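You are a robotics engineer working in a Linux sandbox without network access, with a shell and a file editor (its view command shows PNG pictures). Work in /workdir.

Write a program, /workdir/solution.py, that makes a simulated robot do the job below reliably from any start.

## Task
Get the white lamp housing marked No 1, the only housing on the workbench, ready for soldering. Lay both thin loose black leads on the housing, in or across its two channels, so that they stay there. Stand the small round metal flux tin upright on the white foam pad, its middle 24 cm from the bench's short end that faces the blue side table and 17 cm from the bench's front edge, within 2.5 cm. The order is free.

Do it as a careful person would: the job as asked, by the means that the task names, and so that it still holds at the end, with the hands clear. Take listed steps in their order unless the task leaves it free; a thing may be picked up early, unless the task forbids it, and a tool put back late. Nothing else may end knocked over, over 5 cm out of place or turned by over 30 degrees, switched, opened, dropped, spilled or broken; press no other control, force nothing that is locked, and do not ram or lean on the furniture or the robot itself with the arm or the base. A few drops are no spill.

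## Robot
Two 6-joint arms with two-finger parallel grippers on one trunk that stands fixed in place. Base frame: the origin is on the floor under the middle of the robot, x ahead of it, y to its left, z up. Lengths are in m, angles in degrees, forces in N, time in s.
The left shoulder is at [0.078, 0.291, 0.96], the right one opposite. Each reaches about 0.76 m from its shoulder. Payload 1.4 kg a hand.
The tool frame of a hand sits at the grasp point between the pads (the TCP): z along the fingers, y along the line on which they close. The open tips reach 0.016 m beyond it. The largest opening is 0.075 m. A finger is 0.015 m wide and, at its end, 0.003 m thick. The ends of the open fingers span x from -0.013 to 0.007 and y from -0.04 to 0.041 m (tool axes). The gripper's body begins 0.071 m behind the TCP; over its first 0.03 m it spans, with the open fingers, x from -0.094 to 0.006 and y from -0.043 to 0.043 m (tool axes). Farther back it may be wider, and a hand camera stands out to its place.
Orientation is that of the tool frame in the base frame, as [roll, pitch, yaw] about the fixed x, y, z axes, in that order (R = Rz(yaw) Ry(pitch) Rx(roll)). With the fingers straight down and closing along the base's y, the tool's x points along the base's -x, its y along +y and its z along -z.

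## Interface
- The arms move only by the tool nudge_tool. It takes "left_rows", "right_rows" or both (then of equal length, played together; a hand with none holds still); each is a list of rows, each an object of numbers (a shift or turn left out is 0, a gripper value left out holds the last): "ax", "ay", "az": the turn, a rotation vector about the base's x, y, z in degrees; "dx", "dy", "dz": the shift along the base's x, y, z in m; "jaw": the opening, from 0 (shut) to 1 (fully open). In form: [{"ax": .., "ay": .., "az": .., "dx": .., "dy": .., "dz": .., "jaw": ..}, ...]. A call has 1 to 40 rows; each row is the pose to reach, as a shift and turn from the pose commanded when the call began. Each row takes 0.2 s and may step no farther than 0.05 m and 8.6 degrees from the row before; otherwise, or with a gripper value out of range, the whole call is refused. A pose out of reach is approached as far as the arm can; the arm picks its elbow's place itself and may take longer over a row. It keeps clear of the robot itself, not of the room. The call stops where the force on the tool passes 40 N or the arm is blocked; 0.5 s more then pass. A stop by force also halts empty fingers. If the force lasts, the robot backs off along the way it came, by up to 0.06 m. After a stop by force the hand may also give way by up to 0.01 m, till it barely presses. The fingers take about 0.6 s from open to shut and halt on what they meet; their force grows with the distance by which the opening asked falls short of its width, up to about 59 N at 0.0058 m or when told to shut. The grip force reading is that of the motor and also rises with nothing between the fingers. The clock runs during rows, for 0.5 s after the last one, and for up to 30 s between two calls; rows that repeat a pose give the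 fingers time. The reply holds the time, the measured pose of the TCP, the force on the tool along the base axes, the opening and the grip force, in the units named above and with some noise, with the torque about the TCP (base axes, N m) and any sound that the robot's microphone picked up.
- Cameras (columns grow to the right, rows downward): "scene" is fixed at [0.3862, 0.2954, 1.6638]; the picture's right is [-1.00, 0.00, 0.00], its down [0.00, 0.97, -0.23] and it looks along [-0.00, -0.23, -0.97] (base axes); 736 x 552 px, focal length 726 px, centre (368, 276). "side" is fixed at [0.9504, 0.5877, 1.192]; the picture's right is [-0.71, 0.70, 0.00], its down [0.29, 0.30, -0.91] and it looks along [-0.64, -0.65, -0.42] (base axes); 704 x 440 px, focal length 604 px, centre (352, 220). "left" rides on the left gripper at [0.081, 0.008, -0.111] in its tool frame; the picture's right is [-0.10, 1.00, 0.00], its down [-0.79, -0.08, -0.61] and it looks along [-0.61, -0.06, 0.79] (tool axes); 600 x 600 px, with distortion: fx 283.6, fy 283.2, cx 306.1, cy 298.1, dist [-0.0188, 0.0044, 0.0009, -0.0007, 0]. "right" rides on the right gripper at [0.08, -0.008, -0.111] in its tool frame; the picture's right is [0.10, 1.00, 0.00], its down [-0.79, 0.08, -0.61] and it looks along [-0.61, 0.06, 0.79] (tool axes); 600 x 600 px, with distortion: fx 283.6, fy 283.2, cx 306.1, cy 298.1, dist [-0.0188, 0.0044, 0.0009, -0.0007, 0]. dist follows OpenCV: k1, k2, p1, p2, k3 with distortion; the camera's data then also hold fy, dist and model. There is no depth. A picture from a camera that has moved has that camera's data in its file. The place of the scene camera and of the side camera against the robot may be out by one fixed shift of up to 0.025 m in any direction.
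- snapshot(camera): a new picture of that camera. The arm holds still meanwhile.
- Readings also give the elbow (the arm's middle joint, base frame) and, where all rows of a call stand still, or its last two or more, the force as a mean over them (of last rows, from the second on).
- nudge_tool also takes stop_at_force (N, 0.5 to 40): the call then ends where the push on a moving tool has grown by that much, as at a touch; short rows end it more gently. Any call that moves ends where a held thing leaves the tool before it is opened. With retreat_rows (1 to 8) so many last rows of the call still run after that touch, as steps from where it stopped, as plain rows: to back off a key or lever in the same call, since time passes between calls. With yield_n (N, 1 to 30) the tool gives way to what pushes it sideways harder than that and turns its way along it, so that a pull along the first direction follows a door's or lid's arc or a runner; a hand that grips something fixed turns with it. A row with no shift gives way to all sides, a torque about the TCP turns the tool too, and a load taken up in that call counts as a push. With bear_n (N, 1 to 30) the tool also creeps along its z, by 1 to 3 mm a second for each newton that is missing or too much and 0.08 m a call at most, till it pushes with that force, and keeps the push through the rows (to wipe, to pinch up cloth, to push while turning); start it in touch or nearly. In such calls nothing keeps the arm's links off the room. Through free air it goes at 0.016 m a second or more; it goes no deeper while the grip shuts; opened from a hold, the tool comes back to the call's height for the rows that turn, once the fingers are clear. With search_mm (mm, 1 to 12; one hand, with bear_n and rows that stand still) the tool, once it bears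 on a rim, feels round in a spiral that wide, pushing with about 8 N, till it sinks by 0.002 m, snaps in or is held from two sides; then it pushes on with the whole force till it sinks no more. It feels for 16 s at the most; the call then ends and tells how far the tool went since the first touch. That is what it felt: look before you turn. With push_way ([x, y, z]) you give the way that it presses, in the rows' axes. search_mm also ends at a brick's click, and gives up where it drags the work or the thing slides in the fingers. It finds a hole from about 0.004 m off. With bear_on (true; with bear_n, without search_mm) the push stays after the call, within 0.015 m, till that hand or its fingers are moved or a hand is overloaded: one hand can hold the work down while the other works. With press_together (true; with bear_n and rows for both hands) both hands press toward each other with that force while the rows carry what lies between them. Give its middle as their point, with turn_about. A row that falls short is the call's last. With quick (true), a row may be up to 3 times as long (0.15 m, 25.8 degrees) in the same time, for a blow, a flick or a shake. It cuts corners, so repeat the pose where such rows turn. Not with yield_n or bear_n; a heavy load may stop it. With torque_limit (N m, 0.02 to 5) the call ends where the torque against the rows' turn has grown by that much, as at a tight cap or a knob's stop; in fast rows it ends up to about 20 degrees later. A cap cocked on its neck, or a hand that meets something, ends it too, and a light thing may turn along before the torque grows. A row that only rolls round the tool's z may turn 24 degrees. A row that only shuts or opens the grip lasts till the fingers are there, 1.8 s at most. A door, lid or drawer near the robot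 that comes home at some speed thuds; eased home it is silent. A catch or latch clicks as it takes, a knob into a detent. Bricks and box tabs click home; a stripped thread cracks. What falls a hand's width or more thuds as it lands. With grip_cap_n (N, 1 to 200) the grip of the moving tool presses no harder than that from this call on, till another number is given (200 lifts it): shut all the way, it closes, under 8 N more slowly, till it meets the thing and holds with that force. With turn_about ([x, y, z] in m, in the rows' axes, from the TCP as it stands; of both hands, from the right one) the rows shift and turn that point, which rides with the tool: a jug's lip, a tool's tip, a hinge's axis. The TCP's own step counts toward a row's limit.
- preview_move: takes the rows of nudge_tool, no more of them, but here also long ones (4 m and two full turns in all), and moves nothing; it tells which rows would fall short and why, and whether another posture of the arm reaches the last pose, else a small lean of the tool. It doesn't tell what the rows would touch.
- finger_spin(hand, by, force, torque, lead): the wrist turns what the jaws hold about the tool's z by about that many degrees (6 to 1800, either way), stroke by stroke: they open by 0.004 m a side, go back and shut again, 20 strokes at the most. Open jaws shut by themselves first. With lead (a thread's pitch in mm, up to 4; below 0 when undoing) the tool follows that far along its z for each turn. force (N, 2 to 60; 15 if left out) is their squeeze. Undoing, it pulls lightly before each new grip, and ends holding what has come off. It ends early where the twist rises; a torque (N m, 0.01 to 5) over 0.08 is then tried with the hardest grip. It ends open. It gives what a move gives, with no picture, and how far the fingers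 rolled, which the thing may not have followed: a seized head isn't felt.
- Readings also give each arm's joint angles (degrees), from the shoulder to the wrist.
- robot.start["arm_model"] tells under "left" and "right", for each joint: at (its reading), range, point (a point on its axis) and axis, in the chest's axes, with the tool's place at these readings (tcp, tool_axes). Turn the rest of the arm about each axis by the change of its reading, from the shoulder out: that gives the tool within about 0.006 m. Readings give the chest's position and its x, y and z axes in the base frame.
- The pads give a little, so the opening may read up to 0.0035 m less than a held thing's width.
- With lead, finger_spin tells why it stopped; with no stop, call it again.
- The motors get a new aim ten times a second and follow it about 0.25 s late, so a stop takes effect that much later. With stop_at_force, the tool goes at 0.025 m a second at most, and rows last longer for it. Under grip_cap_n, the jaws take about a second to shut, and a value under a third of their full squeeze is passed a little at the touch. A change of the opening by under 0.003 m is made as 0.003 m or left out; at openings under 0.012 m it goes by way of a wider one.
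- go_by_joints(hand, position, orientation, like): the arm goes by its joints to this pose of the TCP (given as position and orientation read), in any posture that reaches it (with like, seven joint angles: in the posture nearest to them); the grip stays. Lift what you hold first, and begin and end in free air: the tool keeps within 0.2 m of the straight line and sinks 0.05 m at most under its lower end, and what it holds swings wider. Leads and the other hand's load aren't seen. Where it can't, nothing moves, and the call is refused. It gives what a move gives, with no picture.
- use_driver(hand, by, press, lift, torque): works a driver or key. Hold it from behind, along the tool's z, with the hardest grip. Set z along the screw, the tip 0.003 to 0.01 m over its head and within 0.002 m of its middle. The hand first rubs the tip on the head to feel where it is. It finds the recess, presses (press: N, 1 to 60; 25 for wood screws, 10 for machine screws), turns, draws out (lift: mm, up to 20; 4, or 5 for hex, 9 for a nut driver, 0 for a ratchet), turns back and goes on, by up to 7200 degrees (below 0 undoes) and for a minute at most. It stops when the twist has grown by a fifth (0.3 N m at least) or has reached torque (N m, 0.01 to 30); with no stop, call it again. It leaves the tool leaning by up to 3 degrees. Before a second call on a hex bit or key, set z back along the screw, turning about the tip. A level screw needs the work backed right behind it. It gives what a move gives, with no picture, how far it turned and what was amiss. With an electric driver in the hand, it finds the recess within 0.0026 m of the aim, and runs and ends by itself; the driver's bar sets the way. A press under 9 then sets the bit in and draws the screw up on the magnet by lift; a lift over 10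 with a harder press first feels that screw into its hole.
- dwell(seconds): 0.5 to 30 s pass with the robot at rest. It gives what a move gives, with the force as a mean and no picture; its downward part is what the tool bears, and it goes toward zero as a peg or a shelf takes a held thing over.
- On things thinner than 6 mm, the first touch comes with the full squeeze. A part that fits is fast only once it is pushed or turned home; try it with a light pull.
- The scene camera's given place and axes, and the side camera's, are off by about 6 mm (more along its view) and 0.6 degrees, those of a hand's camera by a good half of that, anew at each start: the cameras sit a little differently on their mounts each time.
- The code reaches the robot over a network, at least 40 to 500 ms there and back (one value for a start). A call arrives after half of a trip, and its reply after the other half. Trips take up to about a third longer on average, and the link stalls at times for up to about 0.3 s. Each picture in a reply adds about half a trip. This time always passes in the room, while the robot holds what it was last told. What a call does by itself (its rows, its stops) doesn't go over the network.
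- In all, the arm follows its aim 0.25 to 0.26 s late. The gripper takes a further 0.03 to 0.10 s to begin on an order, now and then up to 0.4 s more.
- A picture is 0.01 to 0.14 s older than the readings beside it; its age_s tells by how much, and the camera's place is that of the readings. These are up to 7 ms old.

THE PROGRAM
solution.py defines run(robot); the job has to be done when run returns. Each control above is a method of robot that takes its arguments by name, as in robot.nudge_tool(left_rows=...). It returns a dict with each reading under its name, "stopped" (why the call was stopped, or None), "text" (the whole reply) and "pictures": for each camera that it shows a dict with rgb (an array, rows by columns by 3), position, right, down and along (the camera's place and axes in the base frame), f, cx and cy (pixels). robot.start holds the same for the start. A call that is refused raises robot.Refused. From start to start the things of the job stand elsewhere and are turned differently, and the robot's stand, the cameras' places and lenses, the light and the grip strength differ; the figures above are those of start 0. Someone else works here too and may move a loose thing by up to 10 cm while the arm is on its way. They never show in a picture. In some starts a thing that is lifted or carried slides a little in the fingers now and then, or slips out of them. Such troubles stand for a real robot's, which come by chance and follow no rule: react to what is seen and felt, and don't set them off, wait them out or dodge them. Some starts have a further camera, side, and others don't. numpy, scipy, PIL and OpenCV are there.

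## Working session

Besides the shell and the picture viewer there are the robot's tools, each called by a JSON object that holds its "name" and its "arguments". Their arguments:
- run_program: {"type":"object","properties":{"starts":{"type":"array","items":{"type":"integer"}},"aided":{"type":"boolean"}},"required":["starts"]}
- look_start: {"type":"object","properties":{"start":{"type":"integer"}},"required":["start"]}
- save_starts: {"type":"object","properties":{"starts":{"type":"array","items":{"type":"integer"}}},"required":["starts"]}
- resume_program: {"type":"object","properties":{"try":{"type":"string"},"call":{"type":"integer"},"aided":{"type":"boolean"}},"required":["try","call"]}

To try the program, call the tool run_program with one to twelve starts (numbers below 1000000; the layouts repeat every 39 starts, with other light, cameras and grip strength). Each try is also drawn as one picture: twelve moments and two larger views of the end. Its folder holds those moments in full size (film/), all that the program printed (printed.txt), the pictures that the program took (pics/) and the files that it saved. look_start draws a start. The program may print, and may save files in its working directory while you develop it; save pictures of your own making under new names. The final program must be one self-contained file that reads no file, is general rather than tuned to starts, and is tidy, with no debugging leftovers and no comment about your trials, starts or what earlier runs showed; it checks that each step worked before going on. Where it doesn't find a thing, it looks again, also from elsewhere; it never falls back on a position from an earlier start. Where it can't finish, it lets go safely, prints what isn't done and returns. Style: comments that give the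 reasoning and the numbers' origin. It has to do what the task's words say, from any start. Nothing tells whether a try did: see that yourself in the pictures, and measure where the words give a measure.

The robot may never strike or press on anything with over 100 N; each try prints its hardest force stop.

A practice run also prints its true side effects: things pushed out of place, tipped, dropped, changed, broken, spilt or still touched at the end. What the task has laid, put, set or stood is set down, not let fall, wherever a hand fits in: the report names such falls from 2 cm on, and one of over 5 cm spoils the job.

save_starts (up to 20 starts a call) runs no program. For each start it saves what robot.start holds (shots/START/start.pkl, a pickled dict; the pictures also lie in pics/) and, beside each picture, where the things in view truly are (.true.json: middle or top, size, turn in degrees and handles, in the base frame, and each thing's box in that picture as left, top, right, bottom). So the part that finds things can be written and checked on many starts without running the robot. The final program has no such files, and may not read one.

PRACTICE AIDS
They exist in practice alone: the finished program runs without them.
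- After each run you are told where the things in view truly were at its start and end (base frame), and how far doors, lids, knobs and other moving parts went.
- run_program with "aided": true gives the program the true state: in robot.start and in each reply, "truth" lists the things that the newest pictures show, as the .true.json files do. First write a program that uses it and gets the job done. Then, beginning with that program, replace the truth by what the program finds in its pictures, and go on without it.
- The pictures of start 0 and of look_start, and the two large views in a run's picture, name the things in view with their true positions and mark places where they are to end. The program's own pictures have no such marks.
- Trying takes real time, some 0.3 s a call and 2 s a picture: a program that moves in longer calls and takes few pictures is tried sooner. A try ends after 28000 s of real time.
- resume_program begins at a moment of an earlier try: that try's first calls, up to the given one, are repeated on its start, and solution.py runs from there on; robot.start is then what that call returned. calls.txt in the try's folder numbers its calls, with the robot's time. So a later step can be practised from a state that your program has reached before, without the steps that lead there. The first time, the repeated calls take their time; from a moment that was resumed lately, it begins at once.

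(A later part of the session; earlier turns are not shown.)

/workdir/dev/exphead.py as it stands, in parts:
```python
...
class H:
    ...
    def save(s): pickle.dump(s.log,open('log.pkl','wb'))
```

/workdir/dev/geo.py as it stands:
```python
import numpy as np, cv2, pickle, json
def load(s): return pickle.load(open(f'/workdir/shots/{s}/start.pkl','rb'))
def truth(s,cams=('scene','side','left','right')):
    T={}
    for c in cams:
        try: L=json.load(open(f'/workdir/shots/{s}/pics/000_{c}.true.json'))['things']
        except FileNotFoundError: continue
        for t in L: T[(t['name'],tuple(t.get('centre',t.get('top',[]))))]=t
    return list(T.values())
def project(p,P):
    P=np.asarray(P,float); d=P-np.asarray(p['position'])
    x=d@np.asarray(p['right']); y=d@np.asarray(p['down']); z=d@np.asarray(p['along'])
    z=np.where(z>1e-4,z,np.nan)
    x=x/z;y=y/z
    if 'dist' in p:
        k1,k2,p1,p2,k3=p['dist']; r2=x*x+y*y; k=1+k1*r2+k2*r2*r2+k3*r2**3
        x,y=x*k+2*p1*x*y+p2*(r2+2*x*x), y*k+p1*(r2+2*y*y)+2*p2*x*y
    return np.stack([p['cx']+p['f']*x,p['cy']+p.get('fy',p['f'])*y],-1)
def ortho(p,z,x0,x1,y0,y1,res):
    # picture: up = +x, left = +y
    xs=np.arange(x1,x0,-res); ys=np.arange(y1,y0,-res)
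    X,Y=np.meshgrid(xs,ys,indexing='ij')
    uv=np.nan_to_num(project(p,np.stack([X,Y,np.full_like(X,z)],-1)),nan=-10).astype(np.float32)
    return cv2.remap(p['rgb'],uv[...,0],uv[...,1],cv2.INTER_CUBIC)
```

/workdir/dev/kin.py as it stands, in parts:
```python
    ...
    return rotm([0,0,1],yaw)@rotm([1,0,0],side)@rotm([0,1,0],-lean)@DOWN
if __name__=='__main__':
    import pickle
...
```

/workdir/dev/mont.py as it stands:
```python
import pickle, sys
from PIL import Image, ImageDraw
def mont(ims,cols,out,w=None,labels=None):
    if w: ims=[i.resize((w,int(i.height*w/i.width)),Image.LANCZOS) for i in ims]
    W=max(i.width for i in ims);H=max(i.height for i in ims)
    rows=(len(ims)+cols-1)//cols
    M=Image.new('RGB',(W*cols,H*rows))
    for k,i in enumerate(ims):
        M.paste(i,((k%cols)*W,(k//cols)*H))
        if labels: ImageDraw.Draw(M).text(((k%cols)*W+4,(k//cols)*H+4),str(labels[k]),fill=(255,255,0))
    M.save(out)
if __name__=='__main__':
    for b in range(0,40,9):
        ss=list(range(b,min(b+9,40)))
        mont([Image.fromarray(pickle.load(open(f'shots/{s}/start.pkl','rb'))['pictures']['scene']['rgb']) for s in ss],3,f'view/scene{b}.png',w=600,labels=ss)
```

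```bash
cd /workdir; ls runs runs/003_start0 runs/003_start0/*/; cat runs/003_start0/calls.txt | cut -c1-150 | head -8; head -30 runs/003_start0/printed.txt; python3 - <<'E'
import pickle,sys
sys.path.insert(0,'dev')
from mont import mont
from PIL import Image
L=pickle.load(open('runs/003_start0/log.pkl','rb'))
ims=[]
for t,r in L:
    for c,p in r['pictures'].items():
        if c in('left','right'): ims.append(Image.fromarray(p['rgb']))
    for t in r.get('truth',[]) if isinstance(r.get('truth'),list) else []:
        if 'sold' in t['name']: print(t)
mont(ims,3,'view/a.png')
E
```

```text
runs:
003_start0

runs/003_start0:
calls.txt
film
film.png
log.pkl
pics
printed.txt
solution.py

runs/003_start0/film/:
00_0s.png
01_6s.png
02_6s.png
03_6s.png
04_12s.png
05_19s.png
06_19s.png
07_22s.png
08_29s.png
09_29s.png
10_33s.png
11_35s.png

runs/003_start0/pics/:
000_left.json
000_left.png
000_right.json
000_right.png
000_scene.json
000_scene.png
000_side.json
000_side.png
004_scene.json
004_scene.png
006_left.json
006_left.png
008_left.json
008_left.png
011_left.json
011_left.png
012_side.json
012_side.png
015_left.json
015_left.png
018_scene.json
018_scene.png
019_side.json
019_side.png
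021_scene.json
021_scene.png
022_side.json
022_side.png
027_right.json
027_right.png
029_right.json
029_right.png
030_side.json
030_side.png
031_scene.json
031_scene.png
1 2.6 s nudge_tool
2 5.6 s nudge_tool
3 5.7 s snapshot
4 9.0 s nudge_tool
5 9.0 s snapshot
6 10.4 s nudge_tool
7 10.5 s snapshot
8 11.9 s nudge_tool
 right t 2.6 cmd [ 0.3  -0.35  1.  ] err [-1.2 -1.9 -0.7] rot [-0.5 -0.3 -0.1] F [-3.0, 1.0, -1.8] open 0.0749 0.0 stop None pics []
time_s: 2.6
left_position: [0.2958, 0.1556, 1.0025]
left_orientation: [-179.9, 0.2, 180.0]
left_force: [0.4, 0.0, -0.7]
left_wrist_torque: [-0.01, -0.01, 0.03]
left_opening: 0.0749
left_grasp_force: 0.1
left_joint angles: [27.3, 9.3, 0.0, 89.3, 81.1, 90.0, 27.3]
left_elbow: [0.1162, 0.2709, 1.2209]
right_position: [0.2988, -0.3519, 0.9993]
right_orientation: [-179.5, 0.3, 179.9]
right_force: [-3.0, 1.0, -1.8]
right_wrist_torque: [-0.09, -0.05, -0.06]
right_opening: 0.0749
right_grasp_force: 0.0
right_joint angles: [-10.2, 3.1, 0.0, 96.9, 79.6, 90.4, -10.0]
right_elbow: [0.0942, -0.306, 1.224]
right joints allow a turn about the tool's z of: [130.0, -110.0]
chest position: [0.0001, 0.0, 0.96]
chest axes: [[1.0, 0.0, 0.0], [0.0, 1.0, 0.0], [0.0, 0.0, 1.0]]
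['stopped', 'text', 'time_s', 'left_position', 'left_orientation', 'left_force', 'left_wrist_torque', 'left_opening', 'left_grasp_force', 'left_joint angles', 'left_elbow', 'right_position', 'right_orientation', 'right_force', 'right_wrist_torque', 'right_opening', 'right_grasp_force', 'right_joint angles', 'right_elbow', "right joints allow a turn about the tool's z of", 'chest position', 'chest axes', 'truth', 'pictures']
 left t 5.6 cmd [0.3 0.5 1. ] err [-1.7  0.4  0.5] rot [ 0.6 -0.2  0. ] F [-5.4, -4.1, -2.6] open 0.0749 0.1 stop None pics []
taken
['stopped', 'text', 'taken', 'truth', 'pictures']
 left t 9.0 cmd [0.5  0.2  0.95] err [-1.3 -0.3  4.5] rot [-0.5 -0.5 -0.3] F [-11.6, 2.1, -4.0] open 0.0749 0.1 stop None pics []
 left t 10.4 cmd [0.5  0.2  0.87] err [ 0.9 -1.1  8.3] rot [-0.7 -1.  -0.3] F [4.4, -1.1, 2.5] open 0.0749 0.1 stop None pics []
 left t 11.9 cmd [0.55 0.22 0.81] err [ 2.1 -1.7  6.4] rot [ 0.2 -0.8  0.2] F [0.4, -0.3, 0.3] open 0.0299 0.0 stop None pics []
 left t 13.8 cmd [0.5  0.2  0.95] err [ 0.7  2.7 -8.6] rot [-0.2  0.9  0. ] F [1.4, 1.7, -1.3] open 0.0746 0.1 stop None pics []
 left t 15.8 cmd [0.45 0.   0.92] err [ 2.3 -0.2  5.5] rot [-0.5 -0.6  0.5] F [-9.8, 8.4, -3.6] open 0.0746 0.1 stop None pics []
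{'name': 'soldering iron plug', 'centre': [0.459, 0.2, 0.665], 'size': [0.034, 0.04, 0.043], 'yaw': -90.0, 'tilt': 90, 'foot_top_z': [0.645, 0.685]}
{'name': 'soldering iron cord', 'centre': [0.603, 0.172, 0.652], 'corners': [[0.725, 0.417, 0.744], [0.724, 0.417, 0.731], [0.555, -0.233, 0.872], [0.579, -0.244, 0.798]], 'top_z': 0.874}
{'name': 'soldering iron plug', 'centre': [0.459, 0.2, 0.665], 'size': [0.034, 0.04, 0.043], 'yaw': -90.0, 'tilt': 90, 'foot_top_z': [0.645, 0.685]}
{'name': 'soldering iron cord', 'centre': [0.603, 0.172, 0.652], 'corners': [[0.725, 0.417, 0.744], [0.724, 0.417, 0.731], [0.555, -0.233, 0.872], [0.579, -0.244, 0.798]], 'top_z': 0.874}
{'name': 'soldering iron plug', 'centre': [0.459, 0.2, 0.665], 'size': [0.034, 0.04, 0.043], 'yaw': -90.0, 'tilt': 90, 'foot_top_z': [0.645, 0.685]}
{'name': 'soldering iron cord', 'centre': [0.603, 0.172, 0.652], 'corners': [[0.725, 0.417, 0.744], [0.724, 0.417, 0.731], [0.555, -0.233, 0.872], [0.579, -0.244, 0.798]], 'top_z': 0.874}
{'name': 'soldering iron stand', 'centre': [0.617, -0.079, 0.821], 'size': [0.152, 0.204, 0.122], 'yaw': -57.0, 'tilt': 0, 'foot_top_z': [0.76, 0.882]}
{'name': 'soldering iron plug', 'centre': [0.459, 0.2, 0.665], 'size': [0.034, 0.04, 0.043], 'yaw': -90.0, 'tilt': 90, 'foot_top_z': [0.645, 0.685]}
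{'name': 'soldering iron cord', 'centre': [0.603, 0.172, 0.652], 'corners': [[0.725, 0.417, 0.744], [0.724, 0.417, 0.731], [0.555, -0.233, 0.872], [0.579, -0.244, 0.798]], 'top_z': 0.874}
{'name': 'soldering iron stand', 'centre': [0.617, -0.079, 0.821], 'size': [0.152, 0.204, 0.122], 'yaw': -57.0, 'tilt': 0, 'foot_top_z': [0.76, 0.882]}
{'name': 'soldering iron cord', 'centre': [0.603, 0.172, 0.652], 'corners': [[0.725, 0.417, 0.744], [0.724, 0.417, 0.731], [0.555, -0.233, 0.872], [0.579, -0.244, 0.798]], 'top_z': 0.874}
{'name': 'soldering iron plug', 'centre': [0.459, 0.2, 0.665], 'size': [0.034, 0.04, 0.043], 'yaw': -90.0, 'tilt': 90, 'foot_top_z': [0.645, 0.685]}
{'name': 'soldering iron stand', 'centre': [0.617, -0.079, 0.821], 'size': [0.152, 0.204, 0.122], 'yaw': -57.0, 'tilt': 0, 'foot_top_z': [0.76, 0.882]}
{'name': 'soldering iron cord', 'centre': [0.603, 0.172, 0.652], 'corners': [[0.725, 0.417, 0.744], [0.724, 0.417, 0.731], [0.555, -0.233, 0.872], [0.579, -0.244, 0.798]], 'top_z': 0.874}
{'name': 'soldering iron plug', 'centre': [0.459, 0.2, 0.665], 'size': [0.034, 0.04, 0.043], 'yaw': -90.0, 'tilt': 90, 'foot_top_z': [0.645, 0.685]}
{'name': 'soldering iron stand', 'centre': [0.617, -0.079, 0.821], 'size': [0.152, 0.204, 0.122], 'yaw': -57.0, 'tilt': 0, 'foot_top_z': [0.76, 0.882]}
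{'name': 'soldering iron cord', 'centre': [0.603, 0.172, 0.652], 'corners': [[0.725, 0.417, 0.744], [0.724, 0.417, 0.731], [0.555, -0.233, 0.872], [0.579, -0.244, 0.798]], 'top_z': 0.874}
{'name': 'soldering iron plug', 'centre': [0.459, 0.2, 0.665], 'size': [0.034, 0.04, 0.043], 'yaw': -90.0, 'tilt': 90, 'foot_top_z': [0.645, 0.685]}
{'name': 'soldering iron stand', 'centre': [0.617, -0.079, 0.821], 'size': [0.152, 0.204, 0.122], 'yaw': -57.0, 'tilt': 0, 'foot_top_z': [0.76, 0.882]}
{'name': 'soldering iron plug', 'centre': [0.459, 0.2, 0.665], 'size': [0.034, 0.04, 0.043], 'yaw': -90.0, 'tilt': 90, 'foot_top_z': [0.645, 0.685]}
{'name': 'soldering iron cord', 'centre': [0.603, 0.172, 0.652], 'corners': [[0.725, 0.417, 0.744], [0.724, 0.417, 0.731], [0.555, -0.233, 0.872], [0.579, -0.244, 0.798]], 'top_z': 0.874}
{'name': 'soldering iron stand', 'centre': [0.617, -0.079, 0.821], 'size': [0.152, 0.204, 0.122], 'yaw': -57.0, 'tilt': 0, 'foot_top_z': [0.76, 0.882]}
{'name': 'soldering iron', 'centre': [0.626, -0.15, 0.861], 'size': [0.215, 0.026, 0.026], 'yaw': 52.0, 'tilt': 8, 'foot_top_z': [0.833, 0.89]}
{'name': 'soldering iron stand', 'centre': [0.617, -0.079, 0.821], 'size': [0.152, 0.204, 0.122], 'yaw': -57.0, 'tilt': 0, 'foot_top_z': [0.76, 0.882]}
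{'name': 'soldering iron', 'centre': [0.626, -0.15, 0.861], 'size': [0.215, 0.026, 0.026], 'yaw': 52.0, 'tilt': 8, 'foot_top_z': [0.833, 0.89]}
{'name': 'soldering iron', 'centre': [0.626, -0.15, 0.861], 'size': [0.215, 0.026, 0.026], 'yaw': 52.0, 'tilt': 8, 'foot_top_z': [0.833, 0.89]}
{'name': 'soldering iron stand', 'centre': [0.617, -0.079, 0.821], 'size': [0.152, 0.204, 0.122], 'yaw': -57.0, 'tilt': 0, 'foot_top_z': [0.76, 0.882]}
{'name': 'soldering iron', 'centre': [0.626, -0.15, 0.861], 'size': [0.215, 0.026, 0.026], 'yaw': 52.0, 'tilt': 8, 'foot_top_z': [0.833, 0.89]}
{'name': 'soldering iron stand', 'centre': [0.617, -0.079, 0.821], 'size': [0.152, 0.204, 0.122], 'yaw': -57.0, 'tilt': 0, 'foot_top_z': [0.76, 0.882]}
{'name': 'soldering iron', 'centre': [0.626, -0.15, 0.861], 'size': [0.215, 0.026, 0.026], 'yaw': 52.0, 'tilt': 8, 'foot_top_z': [0.833, 0.89]}
{'name': 'soldering iron stand', 'centre': [0.617, -0.079, 0.821], 'size': [0.152, 0.204, 0.122], 'yaw': -57.0, 'tilt': 0, 'foot_top_z': [0.76, 0.882]}
{'name': 'soldering iron', 'centre': [0.626, -0.15, 0.861], 'size': [0.215, 0.026, 0.026], 'yaw': 52.0, 'tilt': 8, 'foot_top_z': [0.833, 0.89]}
{'name': 'soldering iron stand', 'centre': [0.617, -0.079, 0.821], 'size': [0.152, 0.204, 0.122], 'yaw': -57.0, 'tilt': 0, 'foot_top_z': [0.76, 0.882]}
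{'name': 'soldering iron', 'centre': [0.626, -0.15, 0.861], 'size': [0.215, 0.026, 0.026], 'yaw': 52.0, 'tilt': 8, 'foot_top_z': [0.833, 0.89]}
{'name': 'soldering iron stand', 'centre': [0.617, -0.079, 0.821], 'size': [0.152, 0.204, 0.122], 'yaw': -57.0, 'tilt': 0, 'foot_top_z': [0.76, 0.882]}
{'name': 'soldering iron', 'centre': [0.626, -0.15, 0.861], 'size': [0.215, 0.026, 0.026], 'yaw': 52.0, 'tilt': 8, 'foot_top_z': [0.833, 0.89]}
{'name': 'soldering iron stand', 'centre': [0.617, -0.079, 0.821], 'size': [0.152, 0.204, 0.122], 'yaw': -57.0, 'tilt': 0, 'foot_top_z': [0.76, 0.882]}
{'name': 'soldering iron', 'centre': [0.626, -0.15, 0.861], 'size': [0.215, 0.026, 0.026], 'yaw': 52.0, 'tilt': 8, 'foot_top_z': [0.833, 0.89]}
{'name': 'soldering iron stand', 'centre': [0.617, -0.079, 0.821], 'size': [0.152, 0.204, 0.122], 'yaw': -57.0, 'tilt': 0, 'foot_top_z': [0.76, 0.882]}
```

View /workdir/view/a.png

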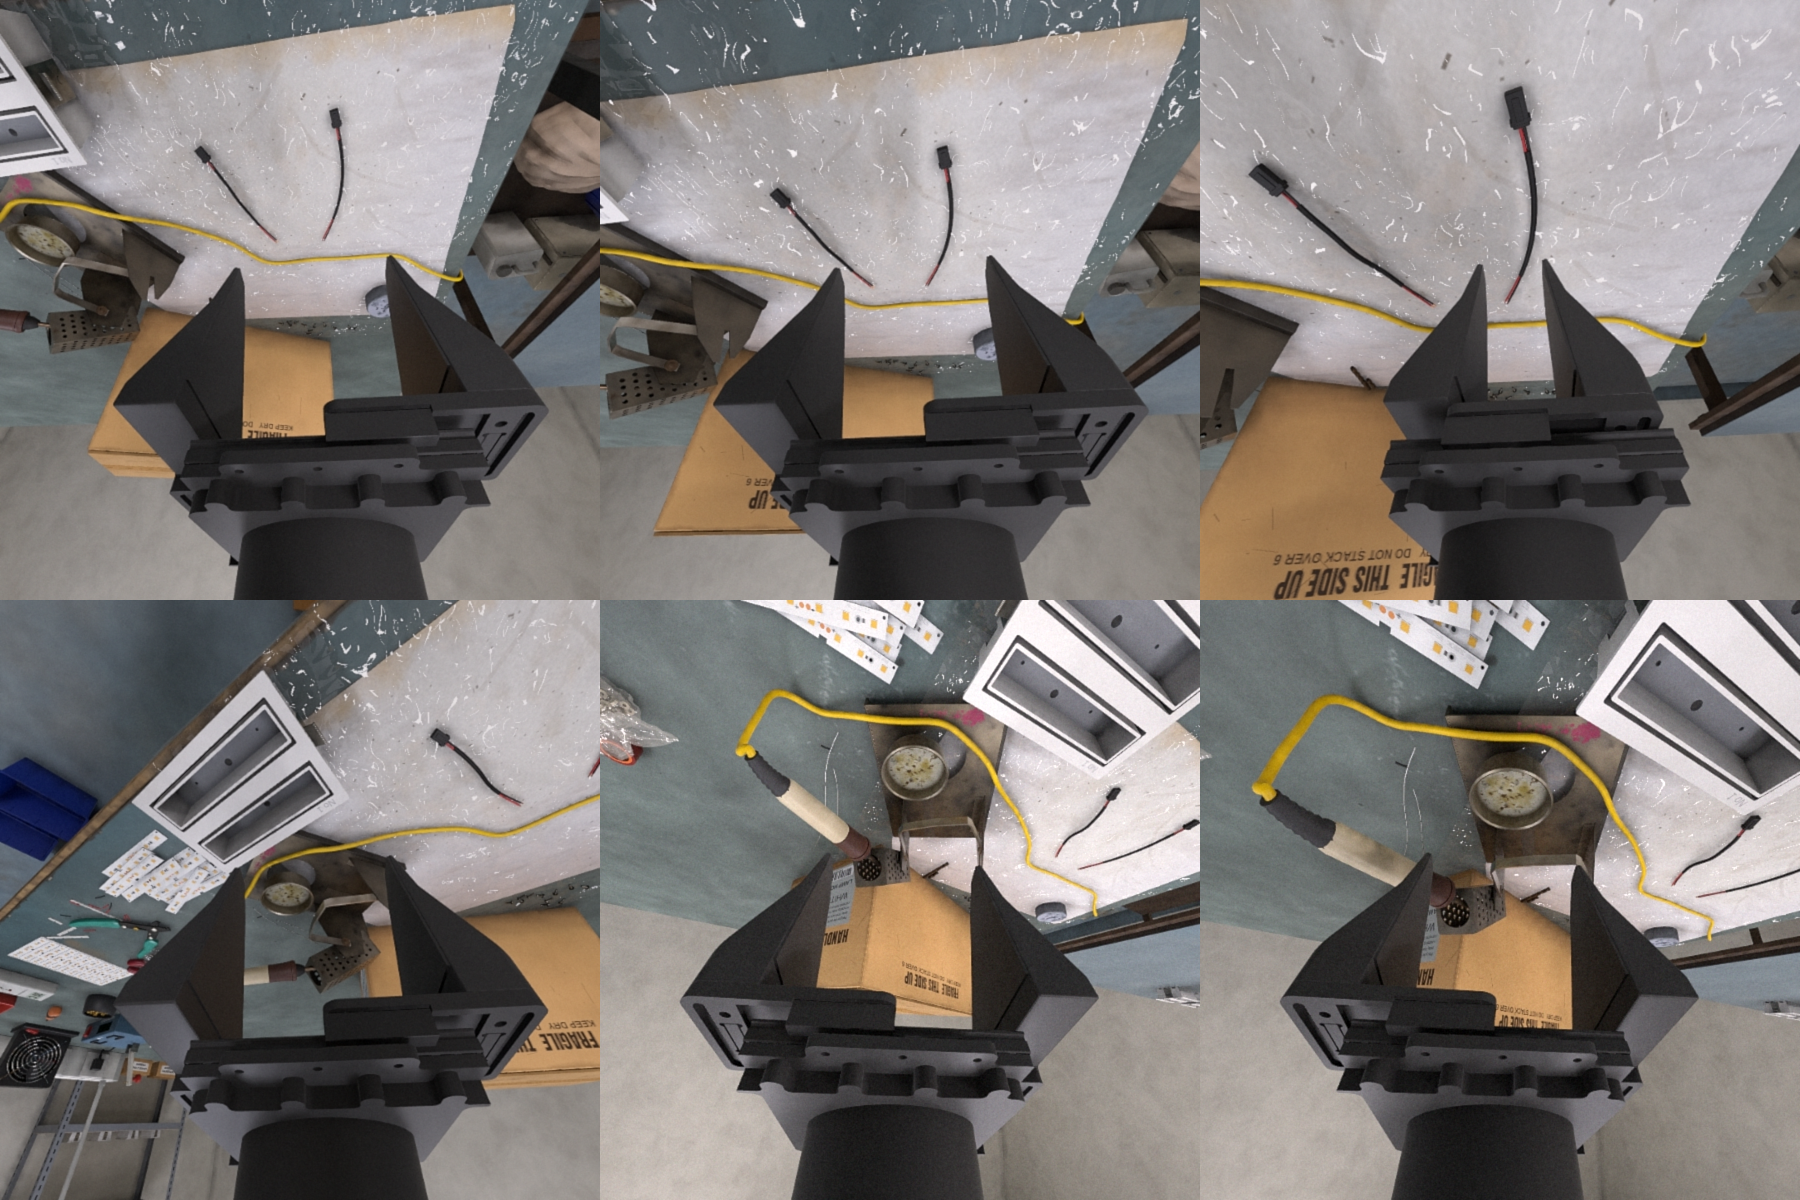

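```bash
cd /workdir; cat > dev/grip.py <<'E'
import pickle,sys
sys.path.insert(0,'dev')
from mont import mont
from geo import *
from PIL import Image
from scipy.spatial.transform import Rotation as Rot
L=pickle.load(open('runs/003_start0/log.pkl','rb'))
ims=[];last=None;k=0
for t,r in L:
    if 'left_position' in r: last=r
    for c,p in r['pictures'].items():
        if c=='scene' and last['left_position'][2]>1.09:
            P=np.array(last['left_position']);R=Rot.from_euler('xyz',last['left_orientation'],degrees=True).as_matrix()
            res=0.0004
            a=np.arange(-0.15,0.15,res); z=np.arange(-0.25,0.05,res)
            Z,A=np.meshgrid(z,a,indexing='ij')
            if k==0: Q=np.stack([np.full_like(A,-0.03),A,Z],-1)
            else: Q=np.stack([A,np.full_like(A,0.0),Z],-1)
            k+=1
            uv=project(p,P+Q@R.T).astype(np.float32)
            im=cv2.remap(p['rgb'],uv[...,0],uv[...,1],cv2.INTER_CUBIC)
            im=(255*(im/255.)**0.6).astype(np.uint8)
            for v in np.arange(-0.15,0.15,0.02):
                u=int((v+0.15)/res); 
                u=int((v+0.01+0.15)/res); cv2.line(im,(u,0),(u,749),(255,0,0) if abs(v+0.01)<1e-6 else (0,200,0),1); cv2.putText(im,f'{(v+0.01)*100:.0f}',(u,12),0,0.4,(255,255,0))
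            for v in np.arange(-0.24,0.05,0.02):
                u=int((v+0.25)/res); cv2.line(im,(0,u),(749,u),(255,0,0) if abs(v)<1e-6 else (0,200,0),1); cv2.putText(im,f'{v*100:.0f}',(0,u),0,0.4,(255,255,0))
            ims.append(Image.fromarray(im))
mont(ims,2,'view/a.png')
mont([Image.open(f'runs/003_start0/pics/{n}_side.png') for n in ('012','019','022','030')],2,'view/b.png')
E
python3 dev/grip.py
```

```text
(no output)
```

View /workdir/view/a.png

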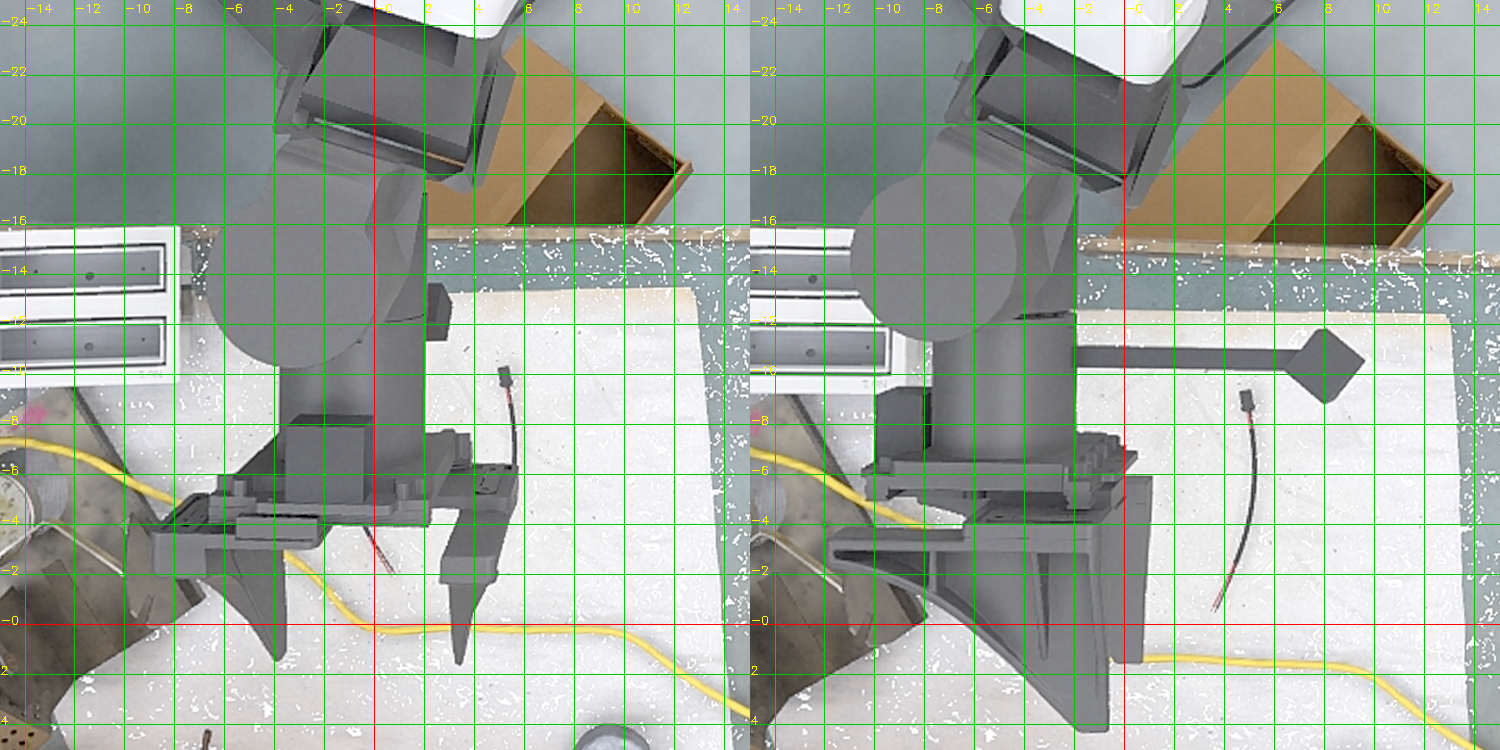

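View /workdir/view/b.png

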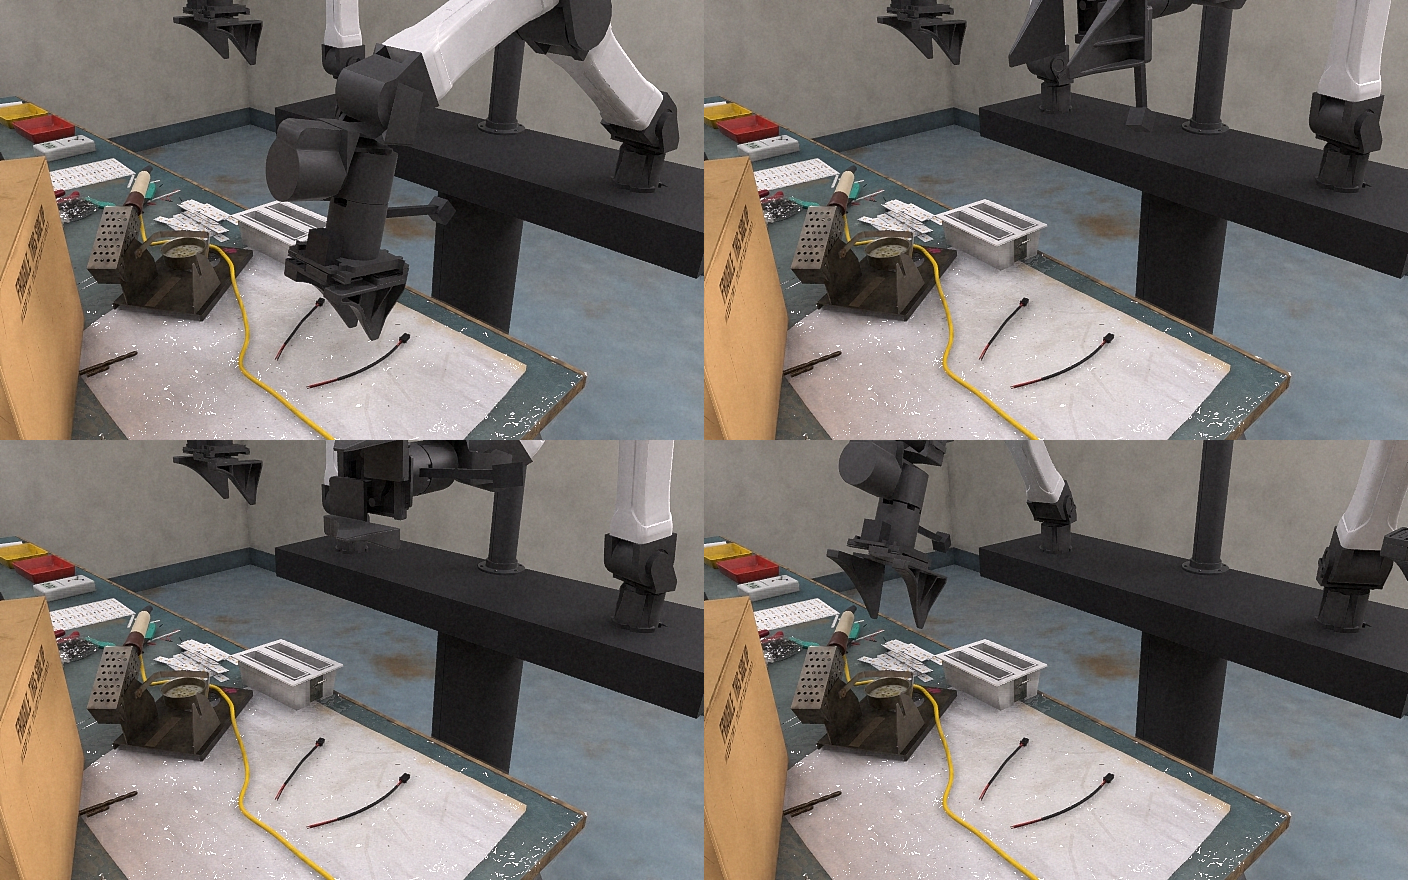

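```bash
cd /workdir; cat > dev/sfm.py <<'E'
import sys; sys.path.insert(0,'dev')
from geo import *
import itertools
from scipy.optimize import least_squares
from scipy.sparse import lil_matrix
from scipy.spatial.transform import Rotation as Rot
cams=[]
sift=cv2.SIFT_create(2500,contrastThreshold=0.02)
for s in range(40):
    d=load(s); h=[t for t in truth(s) if t['name']=='lamp housing'][0]['centre']; off=np.array([h[0]-0.444,h[1]+0.05,0])
    for c in ('scene','side'):
        p=dict(d['pictures'][c]); p['position']=p['position']-off; p['s']=s; p['c']=c; p['off']=off
        g=cv2.cvtColor(cv2.resize(p['rgb'],None,fx=2,fy=2,interpolation=cv2.INTER_CUBIC),cv2.COLOR_RGB2GRAY)
        k,de=sift.detectAndCompute(g,None)
        p['uv']=(np.array([a.pt for a in k])-0.25+0.5)/2-0.5; p['de']=np.sqrt(de/de.sum(1,keepdims=True))
        cams.append(p)
def rays(p,uv):
    r=(uv[:,:1]-p['cx'])/p['f']*p['right']+(uv[:,1:]-p['cy'])/p['f']*p['down']+p['along']; return r/np.linalg.norm(r,axis=1,keepdims=True)
parent={}
def find(a):
    while parent.setdefault(a,a)!=a: parent[a]=parent[parent[a]]; a=parent[a]
    return a
T=np.array([0.58,-0.05,0.78])
dirs=np.array([(p['position']-T)/np.linalg.norm(p['position']-T) for p in cams])
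for i,j in itertools.combinations(range(len(cams)),2):
    if dirs[i]@dirs[j]<np.cos(np.radians(38)): continue
    a,b=cams[i],cams[j]
    S=a['de']@b['de'].T; m=S.argmax(1); best=S.max(1); S[np.arange(len(m)),m]=0; sec=S.max(1)
    ok=np.sqrt(2-2*best.clip(max=1))<0.72*np.sqrt(2-2*sec.clip(max=1))
    ia=np.where(ok)[0]; ib=m[ia]
    ra,rb=rays(a,a['uv'][ia]),rays(b,b['uv'][ib])
    Pa=a['position']+ra*((0.78-a['position'][2])/ra[:,2])[:,None]; Pb=b['position']+rb*((0.78-b['position'][2])/rb[:,2])[:,None]
    k=(np.linalg.norm(Pa-Pb,axis=1)<0.15)&(Pa[:,0]>0.37)&(Pb[:,0]>0.37)&(np.linalg.norm(Pa-T,axis=1)<0.7)
    ia,ib=ia[k],ib[k]
    if len(ia)<20: continue
    F,inl=cv2.findFundamentalMat(a['uv'][ia],b['uv'][ib],cv2.USAC_MAGSAC,0.8,0.999)
    if inl is None or inl.sum()<15: continue
    for x,y in zip(ia[inl[:,0]>0],ib[inl[:,0]>0]): parent[find((i,x))]=find((j,y))
tr={}
for a in list(parent): tr.setdefault(find(a),[]).append(a)
tracks=[]
for t in tr.values():
    cs=[a[0] for a in t]; t=[a for a in t if cs.count(a[0])==1]
    if len(t)>=5: tracks.append([(i,*cams[i]['uv'][x]) for i,x in t])
print(len(tracks),sum(map(len,tracks)))
for p in cams: del p['uv'],p['de']
pickle.dump((cams,tracks),open('dev/tracks.pkl','wb'))
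E
time python3 dev/sfm.py
cat > dev/ba.py <<'E'
import sys; sys.path.insert(0,'dev')
from geo import *
from scipy.spatial.transform import Rotation as Rot
cams,tracks=pickle.load(open('dev/tracks.pkl','rb'))
n=len(cams)
C0=np.array([p['position'] for p in cams]); R0=Rot.from_matrix(np.array([[p['right'],p['down'],p['along']] for p in cams])).as_matrix()
f=np.array([p['f'] for p in cams]); cc=np.array([[p['cx']-0.5,p['cy']-0.5] for p in cams])
ci=np.array([o[0] for t in tracks for o in t]); pi=np.array([k for k,t in enumerate(tracks) for o in t]); uv=np.array([o[1:] for t in tracks for o in t]); m=len(tracks)
C=C0.copy();R=R0.copy()
def tri(w):
    r=np.einsum('nij,ni->nj',R[ci],np.c_[(uv-cc[ci])/f[ci,None],np.ones(len(ci))]); r/=np.linalg.norm(r,axis=1,keepdims=True)
    M=(np.eye(3)-r[:,:,None]*r[:,None,:])*w[:,None,None]; A=np.zeros((m,3,3)); b=np.zeros((m,3)); np.add.at(A,pi,M); np.add.at(b,pi,np.einsum('nij,nj->ni',M,C[ci]))
    A[:,2,2]+=0.02; b[:,2]+=0.02*0.77
    return np.linalg.solve(A,b[...,None])[...,0]
X=tri(np.ones(len(ci)))
for it in range(45):
    d=np.einsum('nij,nj->ni',R[ci],X[pi]-C[ci]); e=d[:,:2]/d[:,2:]*f[ci,None]+cc[ci]-uv
    sc=max(0.5,15*0.8**it); w=1/(1+(e**2).sum(1)/sc**2)/max(sc,0.5)**2; w[d[:,2]<0.1]=0
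    Jd=np.zeros((len(ci),2,3)); Jd[:,0,0]=Jd[:,1,1]=1/d[:,2]; Jd[:,:,2]=-d[:,:2]/d[:,2:]**2; Jd*=f[ci,None,None]
    Jx=Jd@R[ci]; K=np.zeros((len(ci),3,3)); K[:,0,1]=d[:,2];K[:,0,2]=-d[:,1];K[:,1,0]=-d[:,2];K[:,1,2]=d[:,0];K[:,2,0]=d[:,1];K[:,2,1]=-d[:,0]
    Jc=np.concatenate([-Jx,Jd@K],2)
    U=np.zeros((n,6,6));V=np.zeros((m,3,3));gc=np.zeros((n,6));gx=np.zeros((m,3))
    np.add.at(U,ci,w[:,None,None]*Jc.transpose(0,2,1)@Jc); np.add.at(V,pi,w[:,None,None]*Jx.transpose(0,2,1)@Jx)
    np.add.at(gc,ci,w[:,None]*np.einsum('nij,ni->nj',Jc,e)); np.add.at(gx,pi,w[:,None]*np.einsum('nij,ni->nj',Jx,e))
    pw=np.array([1/0.012**2]*3+[1/np.radians(0.4)**2]*3); U+=np.diag(pw); gc+=pw*np.c_[C-C0,Rot.from_matrix(R@R0.transpose(0,2,1)).as_rotvec()]
    V+=np.eye(3)*100
    W=np.zeros((n,6,m,3)); W[ci,:,pi,:]=w[:,None,None]*Jc.transpose(0,2,1)@Jx
    Vi=np.linalg.inv(V); WV=np.einsum('aimk,mkl->aiml',W,Vi).reshape(6*n,-1); W=W.reshape(6*n,-1)
    S=-WV@W.T
    for a in range(n): S[6*a:6*a+6,6*a:6*a+6]+=U[a]
    dc=np.linalg.solve(S,-gc.ravel()+WV@gx.ravel()); dx=np.einsum('mij,mj->mi',Vi,-gx-(W.T@dc).reshape(m,3)); dc=dc.reshape(n,6)
    C+=dc[:,:3]; R=Rot.from_rotvec(dc[:,3:]).as_matrix()@R; X+=dx
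en=np.linalg.norm(e,axis=1); print('median',np.median(en),(en<1).mean())
cnt=np.bincount(ci,en<1,n)
np.set_printoptions(precision=1,suppress=True,linewidth=170)
for a in range(0,24): print(cams[a]['s'],cams[a]['c'],int(cnt[a]),(C[a]-C0[a])*1000,np.degrees(Rot.from_matrix(R[a]@R0[a].T).as_rotvec()))
good=np.bincount(pi,en<1,m)>=8
print(np.histogram(X[good,2],np.arange(0.74,0.83,0.003)))
for a,p in enumerate(cams): p.update(position=C[a],right=R[a,0],down=R[a,1],along=R[a,2],cx=cc[a,0],cy=cc[a,1],cnt=cnt[a])
pickle.dump((cams,X[good]),open('dev/ba.pkl','wb'))
E
time python3 dev/ba.py
```

```text
983 9378
median 0.22062082997810945 0.8428236297718064
0 scene 135 [-7.5  3.3  0.3] [0.2 0.2 0.5]
0 side 41 [-3.3 10.5 -1.4] [ 0.2 -0.2 -0. ]
1 scene 67 [-9.2 -5.9  2.2] [ 0.4  0.2 -0.1]
1 side 91 [-11.6  -5.2  -2.4] [-0.1  0.2  0.1]
2 scene 114 [-11.2   0.2  -4.9] [ 0.3 -0.5 -0.6]
2 side 48 [-12.4   8.8   2.5] [0.2 0.  0.1]
3 scene 174 [15.9 15.7  9.5] [-0.4  0.4 -0.3]
3 side 0 [0. 0. 0.] [0. 0. 0.]
4 scene 137 [ 7.8 13.1 10.1] [ 0.1 -0.3 -0.3]
4 side 72 [10.8 16.4  2.8] [-0.2 -0.1  0.1]
5 scene 154 [ 0.7 12.3  2. ] [-0.6  0.1 -0.2]
5 side 62 [-4.9 10.3  2.9] [ 0.3 -0.1 -0.1]
6 scene 130 [-11.9  10.3  -1.9] [-0.6  0.6  0.4]
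6 side 77 [-7.5 11.4 -5. ] [-0.1 -0.1 -0. ]
7 scene 176 [  3.1 -12.1  -3.3] [-0.6 -0.2  0.1]
7 side 45 [  2.6 -20.5   0.3] [-0.2  0.3 -0.2]
8 scene 84 [17.5  6.4  1.2] [ 0.   0.2 -0.1]
8 side 87 [21.   0.7  0.6] [0.2 0.1 0.2]
9 scene 179 [  4.4 -25.8 -12.1] [-0.3  0.   0.4]
9 side 75 [  9.3 -16.5  -3.6] [ 0.1  0.1 -0. ]
10 scene 84 [ 8.8 11.9 -3.7] [-0.1  0.5  0.1]
10 side 6 [-7.1 10.1  2.8] [-0.  -0.2  0.2]
11 scene 138 [-18.1  13.   -5.3] [ 0.2 -0.4  0.2]
11 side 22 [-11.4   3.1   2.8] [-0.1  0.2  0.2]
(array([  0,   0,   0,   0,   0,   0,   0,   1,  15,  14,   5,  27, 105,  61,  13,   9,   4,   0,   2,  27,   2,   1,   0,   1,   1,   0,   5,  10,   6]), array([0.7, 0.7, 0.7, 0.7, 0.8, 0.8, 0.8, 0.8, 0.8, 0.8, 0.8, 0.8, 0.8, 0.8, 0.8, 0.8, 0.8, 0.8, 0.8, 0.8, 0.8, 0.8, 0.8, 0.8, 0.8, 0.8, 0.8, 0.8, 0.8, 0.8]))
real	0m54.434s
user	1m21.959s
sys	0m4.024s

real	0m2.951s
user	0m5.107s
sys	0m0.274s
```

```bash
cd /workdir; cat > dev/dense.py <<'E'
import sys; sys.path.insert(0,'dev')
from geo import *
from PIL import Image
cams,X=pickle.load(open('dev/ba.pkl','rb'))
cams=[p for p in cams if p['cnt']>=25]
Cm=np.mean([p['position'] for p in cams],0)
b=X[(X[:,2]>0.770)&(X[:,2]<0.782)]; co=np.linalg.lstsq(np.c_[b[:,:2]-[0.56,0],np.ones(len(b))],b[:,2],rcond=None)[0]; print(co)
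s=(Cm[2]-0.7625)/(Cm[2]-co[2]); print(s)
for p in cams: p['position']=Cm+(p['position']-Cm)*s
pickle.dump(cams,open('dev/cal.pkl','wb'))
sc=[p for p in cams if p['c']=='scene']
def grid(im,x0,x1,y0,y1,res,step=0.02):
    im=np.ascontiguousarray(im)
    for x in np.arange(np.ceil(x0/step)*step,x1,step):
        v=int(round((x1-x)/res)); cv2.line(im,(0,v),(12,v),(255,0,0),1); cv2.putText(im,f'{x:.2f}',(14,v+4),0,0.4,(255,0,0))
        for y in np.arange(np.ceil(y0/step)*step,y1,step): cv2.circle(im,(int(round((y1-y)/res)),v),1,(255,0,0),-1)
    for y in np.arange(np.ceil(y0/step)*step,y1,2*step):
        u=int(round((y1-y)/res)); cv2.putText(im,f'{y:.2f}',(u-14,12),0,0.4,(255,0,0))
    return im
if __name__=='__main__':
    box=(0.37,0.77,-0.27,0.45); res=0.0005
    A=[]
    for z in (0.761,0.812):
        S=np.array([ortho(p,z,*box,res) for p in sc]); m=np.sort(S,0); k=(S.sum(-1)==0).sum(0); idx=np.minimum((k+len(sc))//2,len(sc)-1)
        A.append(grid(np.take_along_axis(m,idx[None,:,:,None],0)[0],*box,res))
    Image.fromarray(np.vstack(A)).save('view/a.png')
E
python3 dev/dense.py
```

```text
[ 0.00945906 -0.00105688  0.77824039]
1.0231783836367578
```

View /workdir/view/a.png

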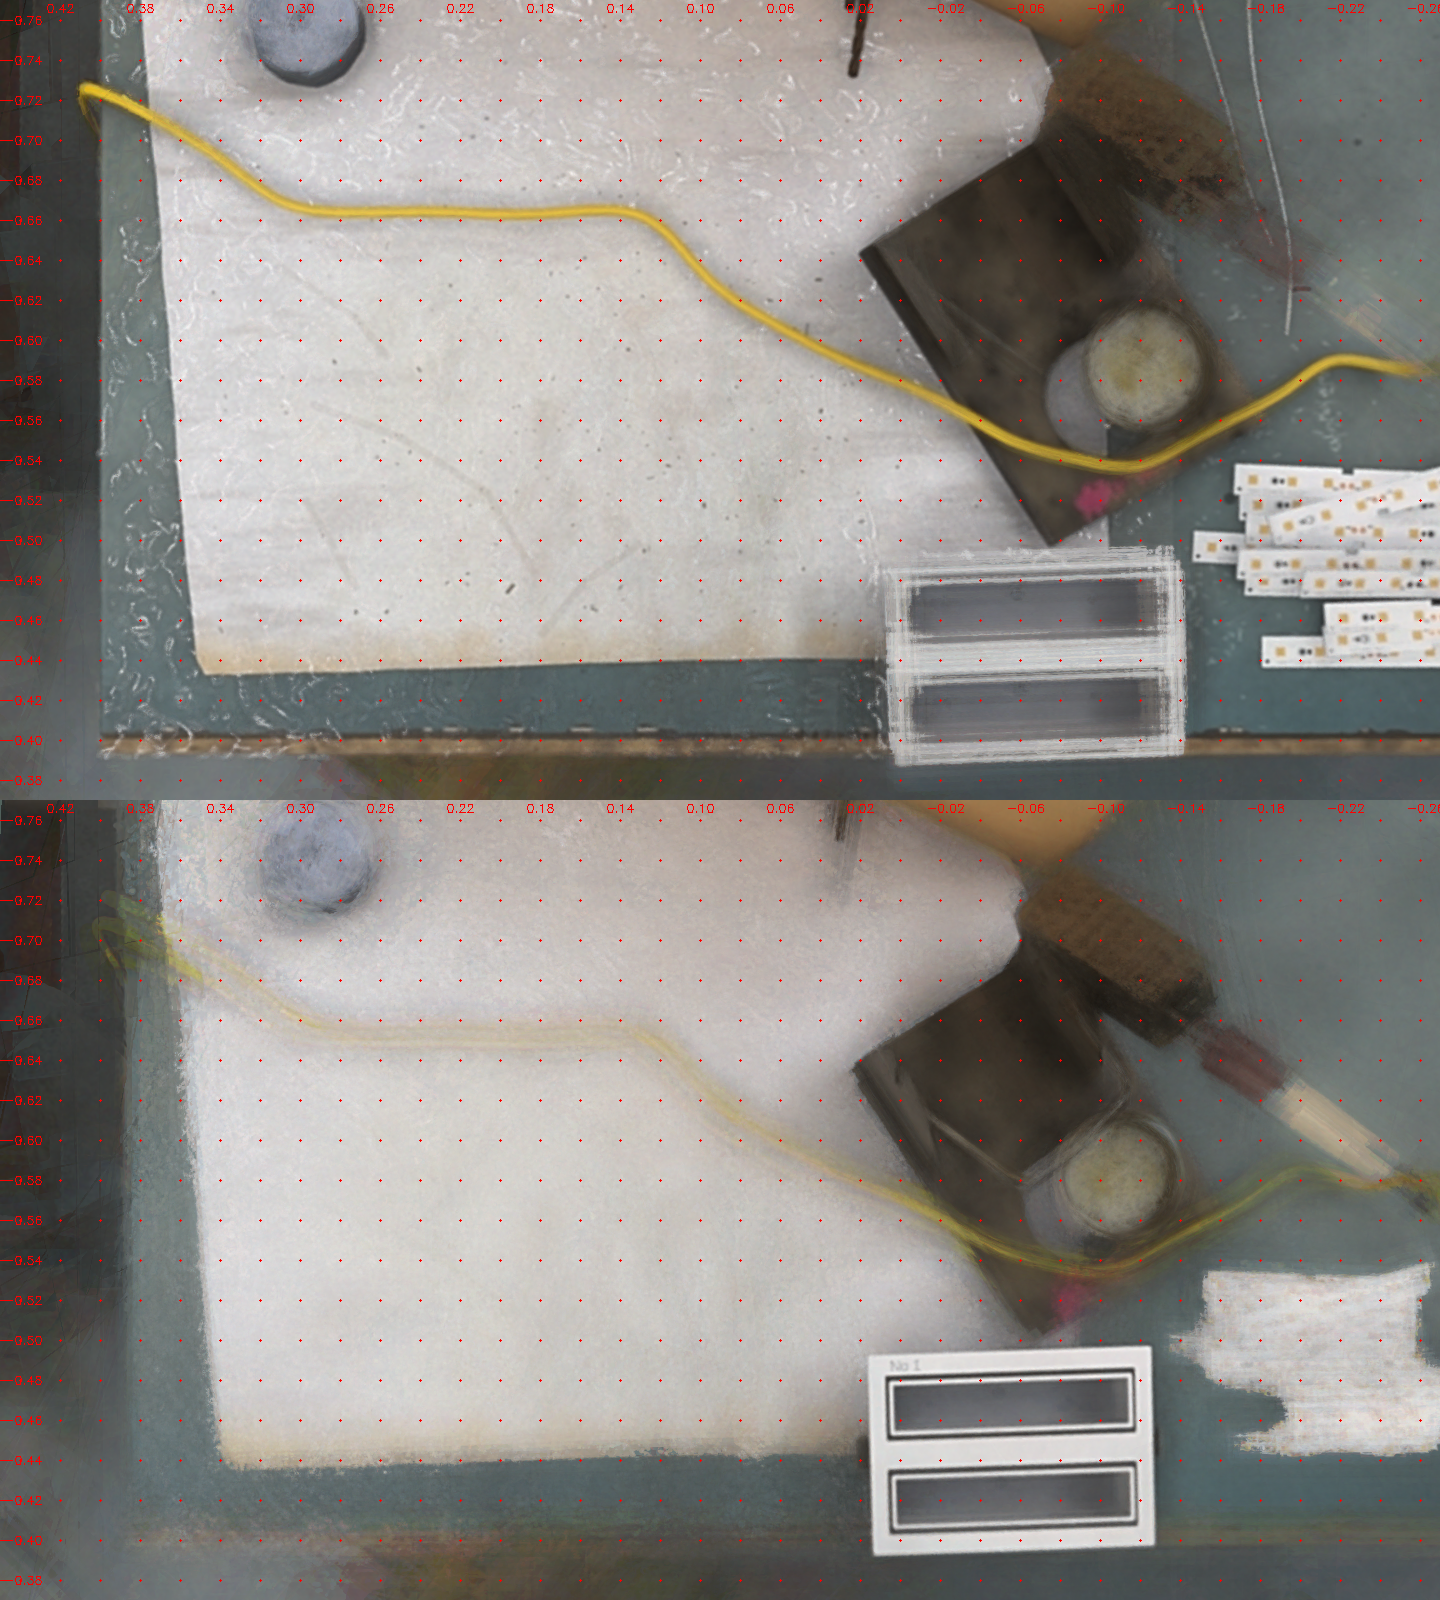

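```bash
cd /workdir; sed -i "s/p\['position'\]=Cm+(p\['position'\]-Cm)\*s/p['position']=Cm+(p['position']-Cm)*s+[0,0.006,0]/" dev/dense.py; cat > dev/stand.py <<'E'
import sys; sys.path.insert(0,'dev')
from dense import *
from mont import mont
a=np.radians(33); U=np.array([np.cos(a),np.sin(a),0]); V=np.array([-np.sin(a),np.cos(a),0]); O=np.array([0.582,-0.109,0])
def W(P): P=np.asarray(P,float); return O+P[...,:1]*U+P[...,1:2]*V+P[...,2:]*[0,0,1]
def pick(k,ctr,r=0.13,n=600):
    p=cams[k]; u,v=project(p,W(ctr)); rr=r*p['f']/np.linalg.norm(p['position']-W(ctr)); sc=n/(2*rr)
    M=np.array([[sc,0,n/2-sc*u],[0,sc,n/2-sc*v]]); im=cv2.warpAffine(p['rgb'],M,(n,n),flags=cv2.INTER_CUBIC); im=(255*(im/255.)**0.65).astype(np.uint8)
    q=dict(p); q.update(f=p['f']*sc,cx=p['cx']*sc+M[0,2],cy=p['cy']*sc+M[1,2],rgb=im); return q
def tri(obs):
    A=np.zeros((3,3));b=np.zeros(3)
    for q,(u,v) in obs:
        r=(u-q['cx'])/q['f']*q['right']+(v-q['cy'])/q['f']*q['down']+q['along']; r/=np.linalg.norm(r); M=np.eye(3)-np.outer(r,r); A+=M;b+=M@q['position']
    X=np.linalg.solve(A,b); err=[np.linalg.norm(project(q,X)-uv) for q,uv in obs]
    return np.array([(X-O)@U,(X-O)@V,X[2]]).round(4),np.round(err,1)
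def key(s,c): return [k for k,p in enumerate(cams) if p['s']==s and p['c']==c][0]
VIEWS=[(0,'side'),(4,'side'),(8,'side'),(8,'scene'),(3,'scene'),(17,'scene')]
Q=[pick(key(*v),[0.03,0,0.82]) for v in VIEWS]
if __name__=='__main__':
    ims=[]
    for q in Q:
        im=q['rgb'].copy()
        for t in range(0,600,50):
            for w in range(0,600,50): cv2.circle(im,(t,w),1,(0,255,255),-1)
            cv2.putText(im,str(t),(t,10),0,0.35,(0,255,255)); cv2.putText(im,str(t),(0,t),0,0.35,(0,255,255))
        ims.append(Image.fromarray(im))
    mont(ims,3,'view/a.png')
E
python3 dev/stand.py
```

```text
[ 0.00945906 -0.00105688  0.77824039]
1.0231783836367578
```

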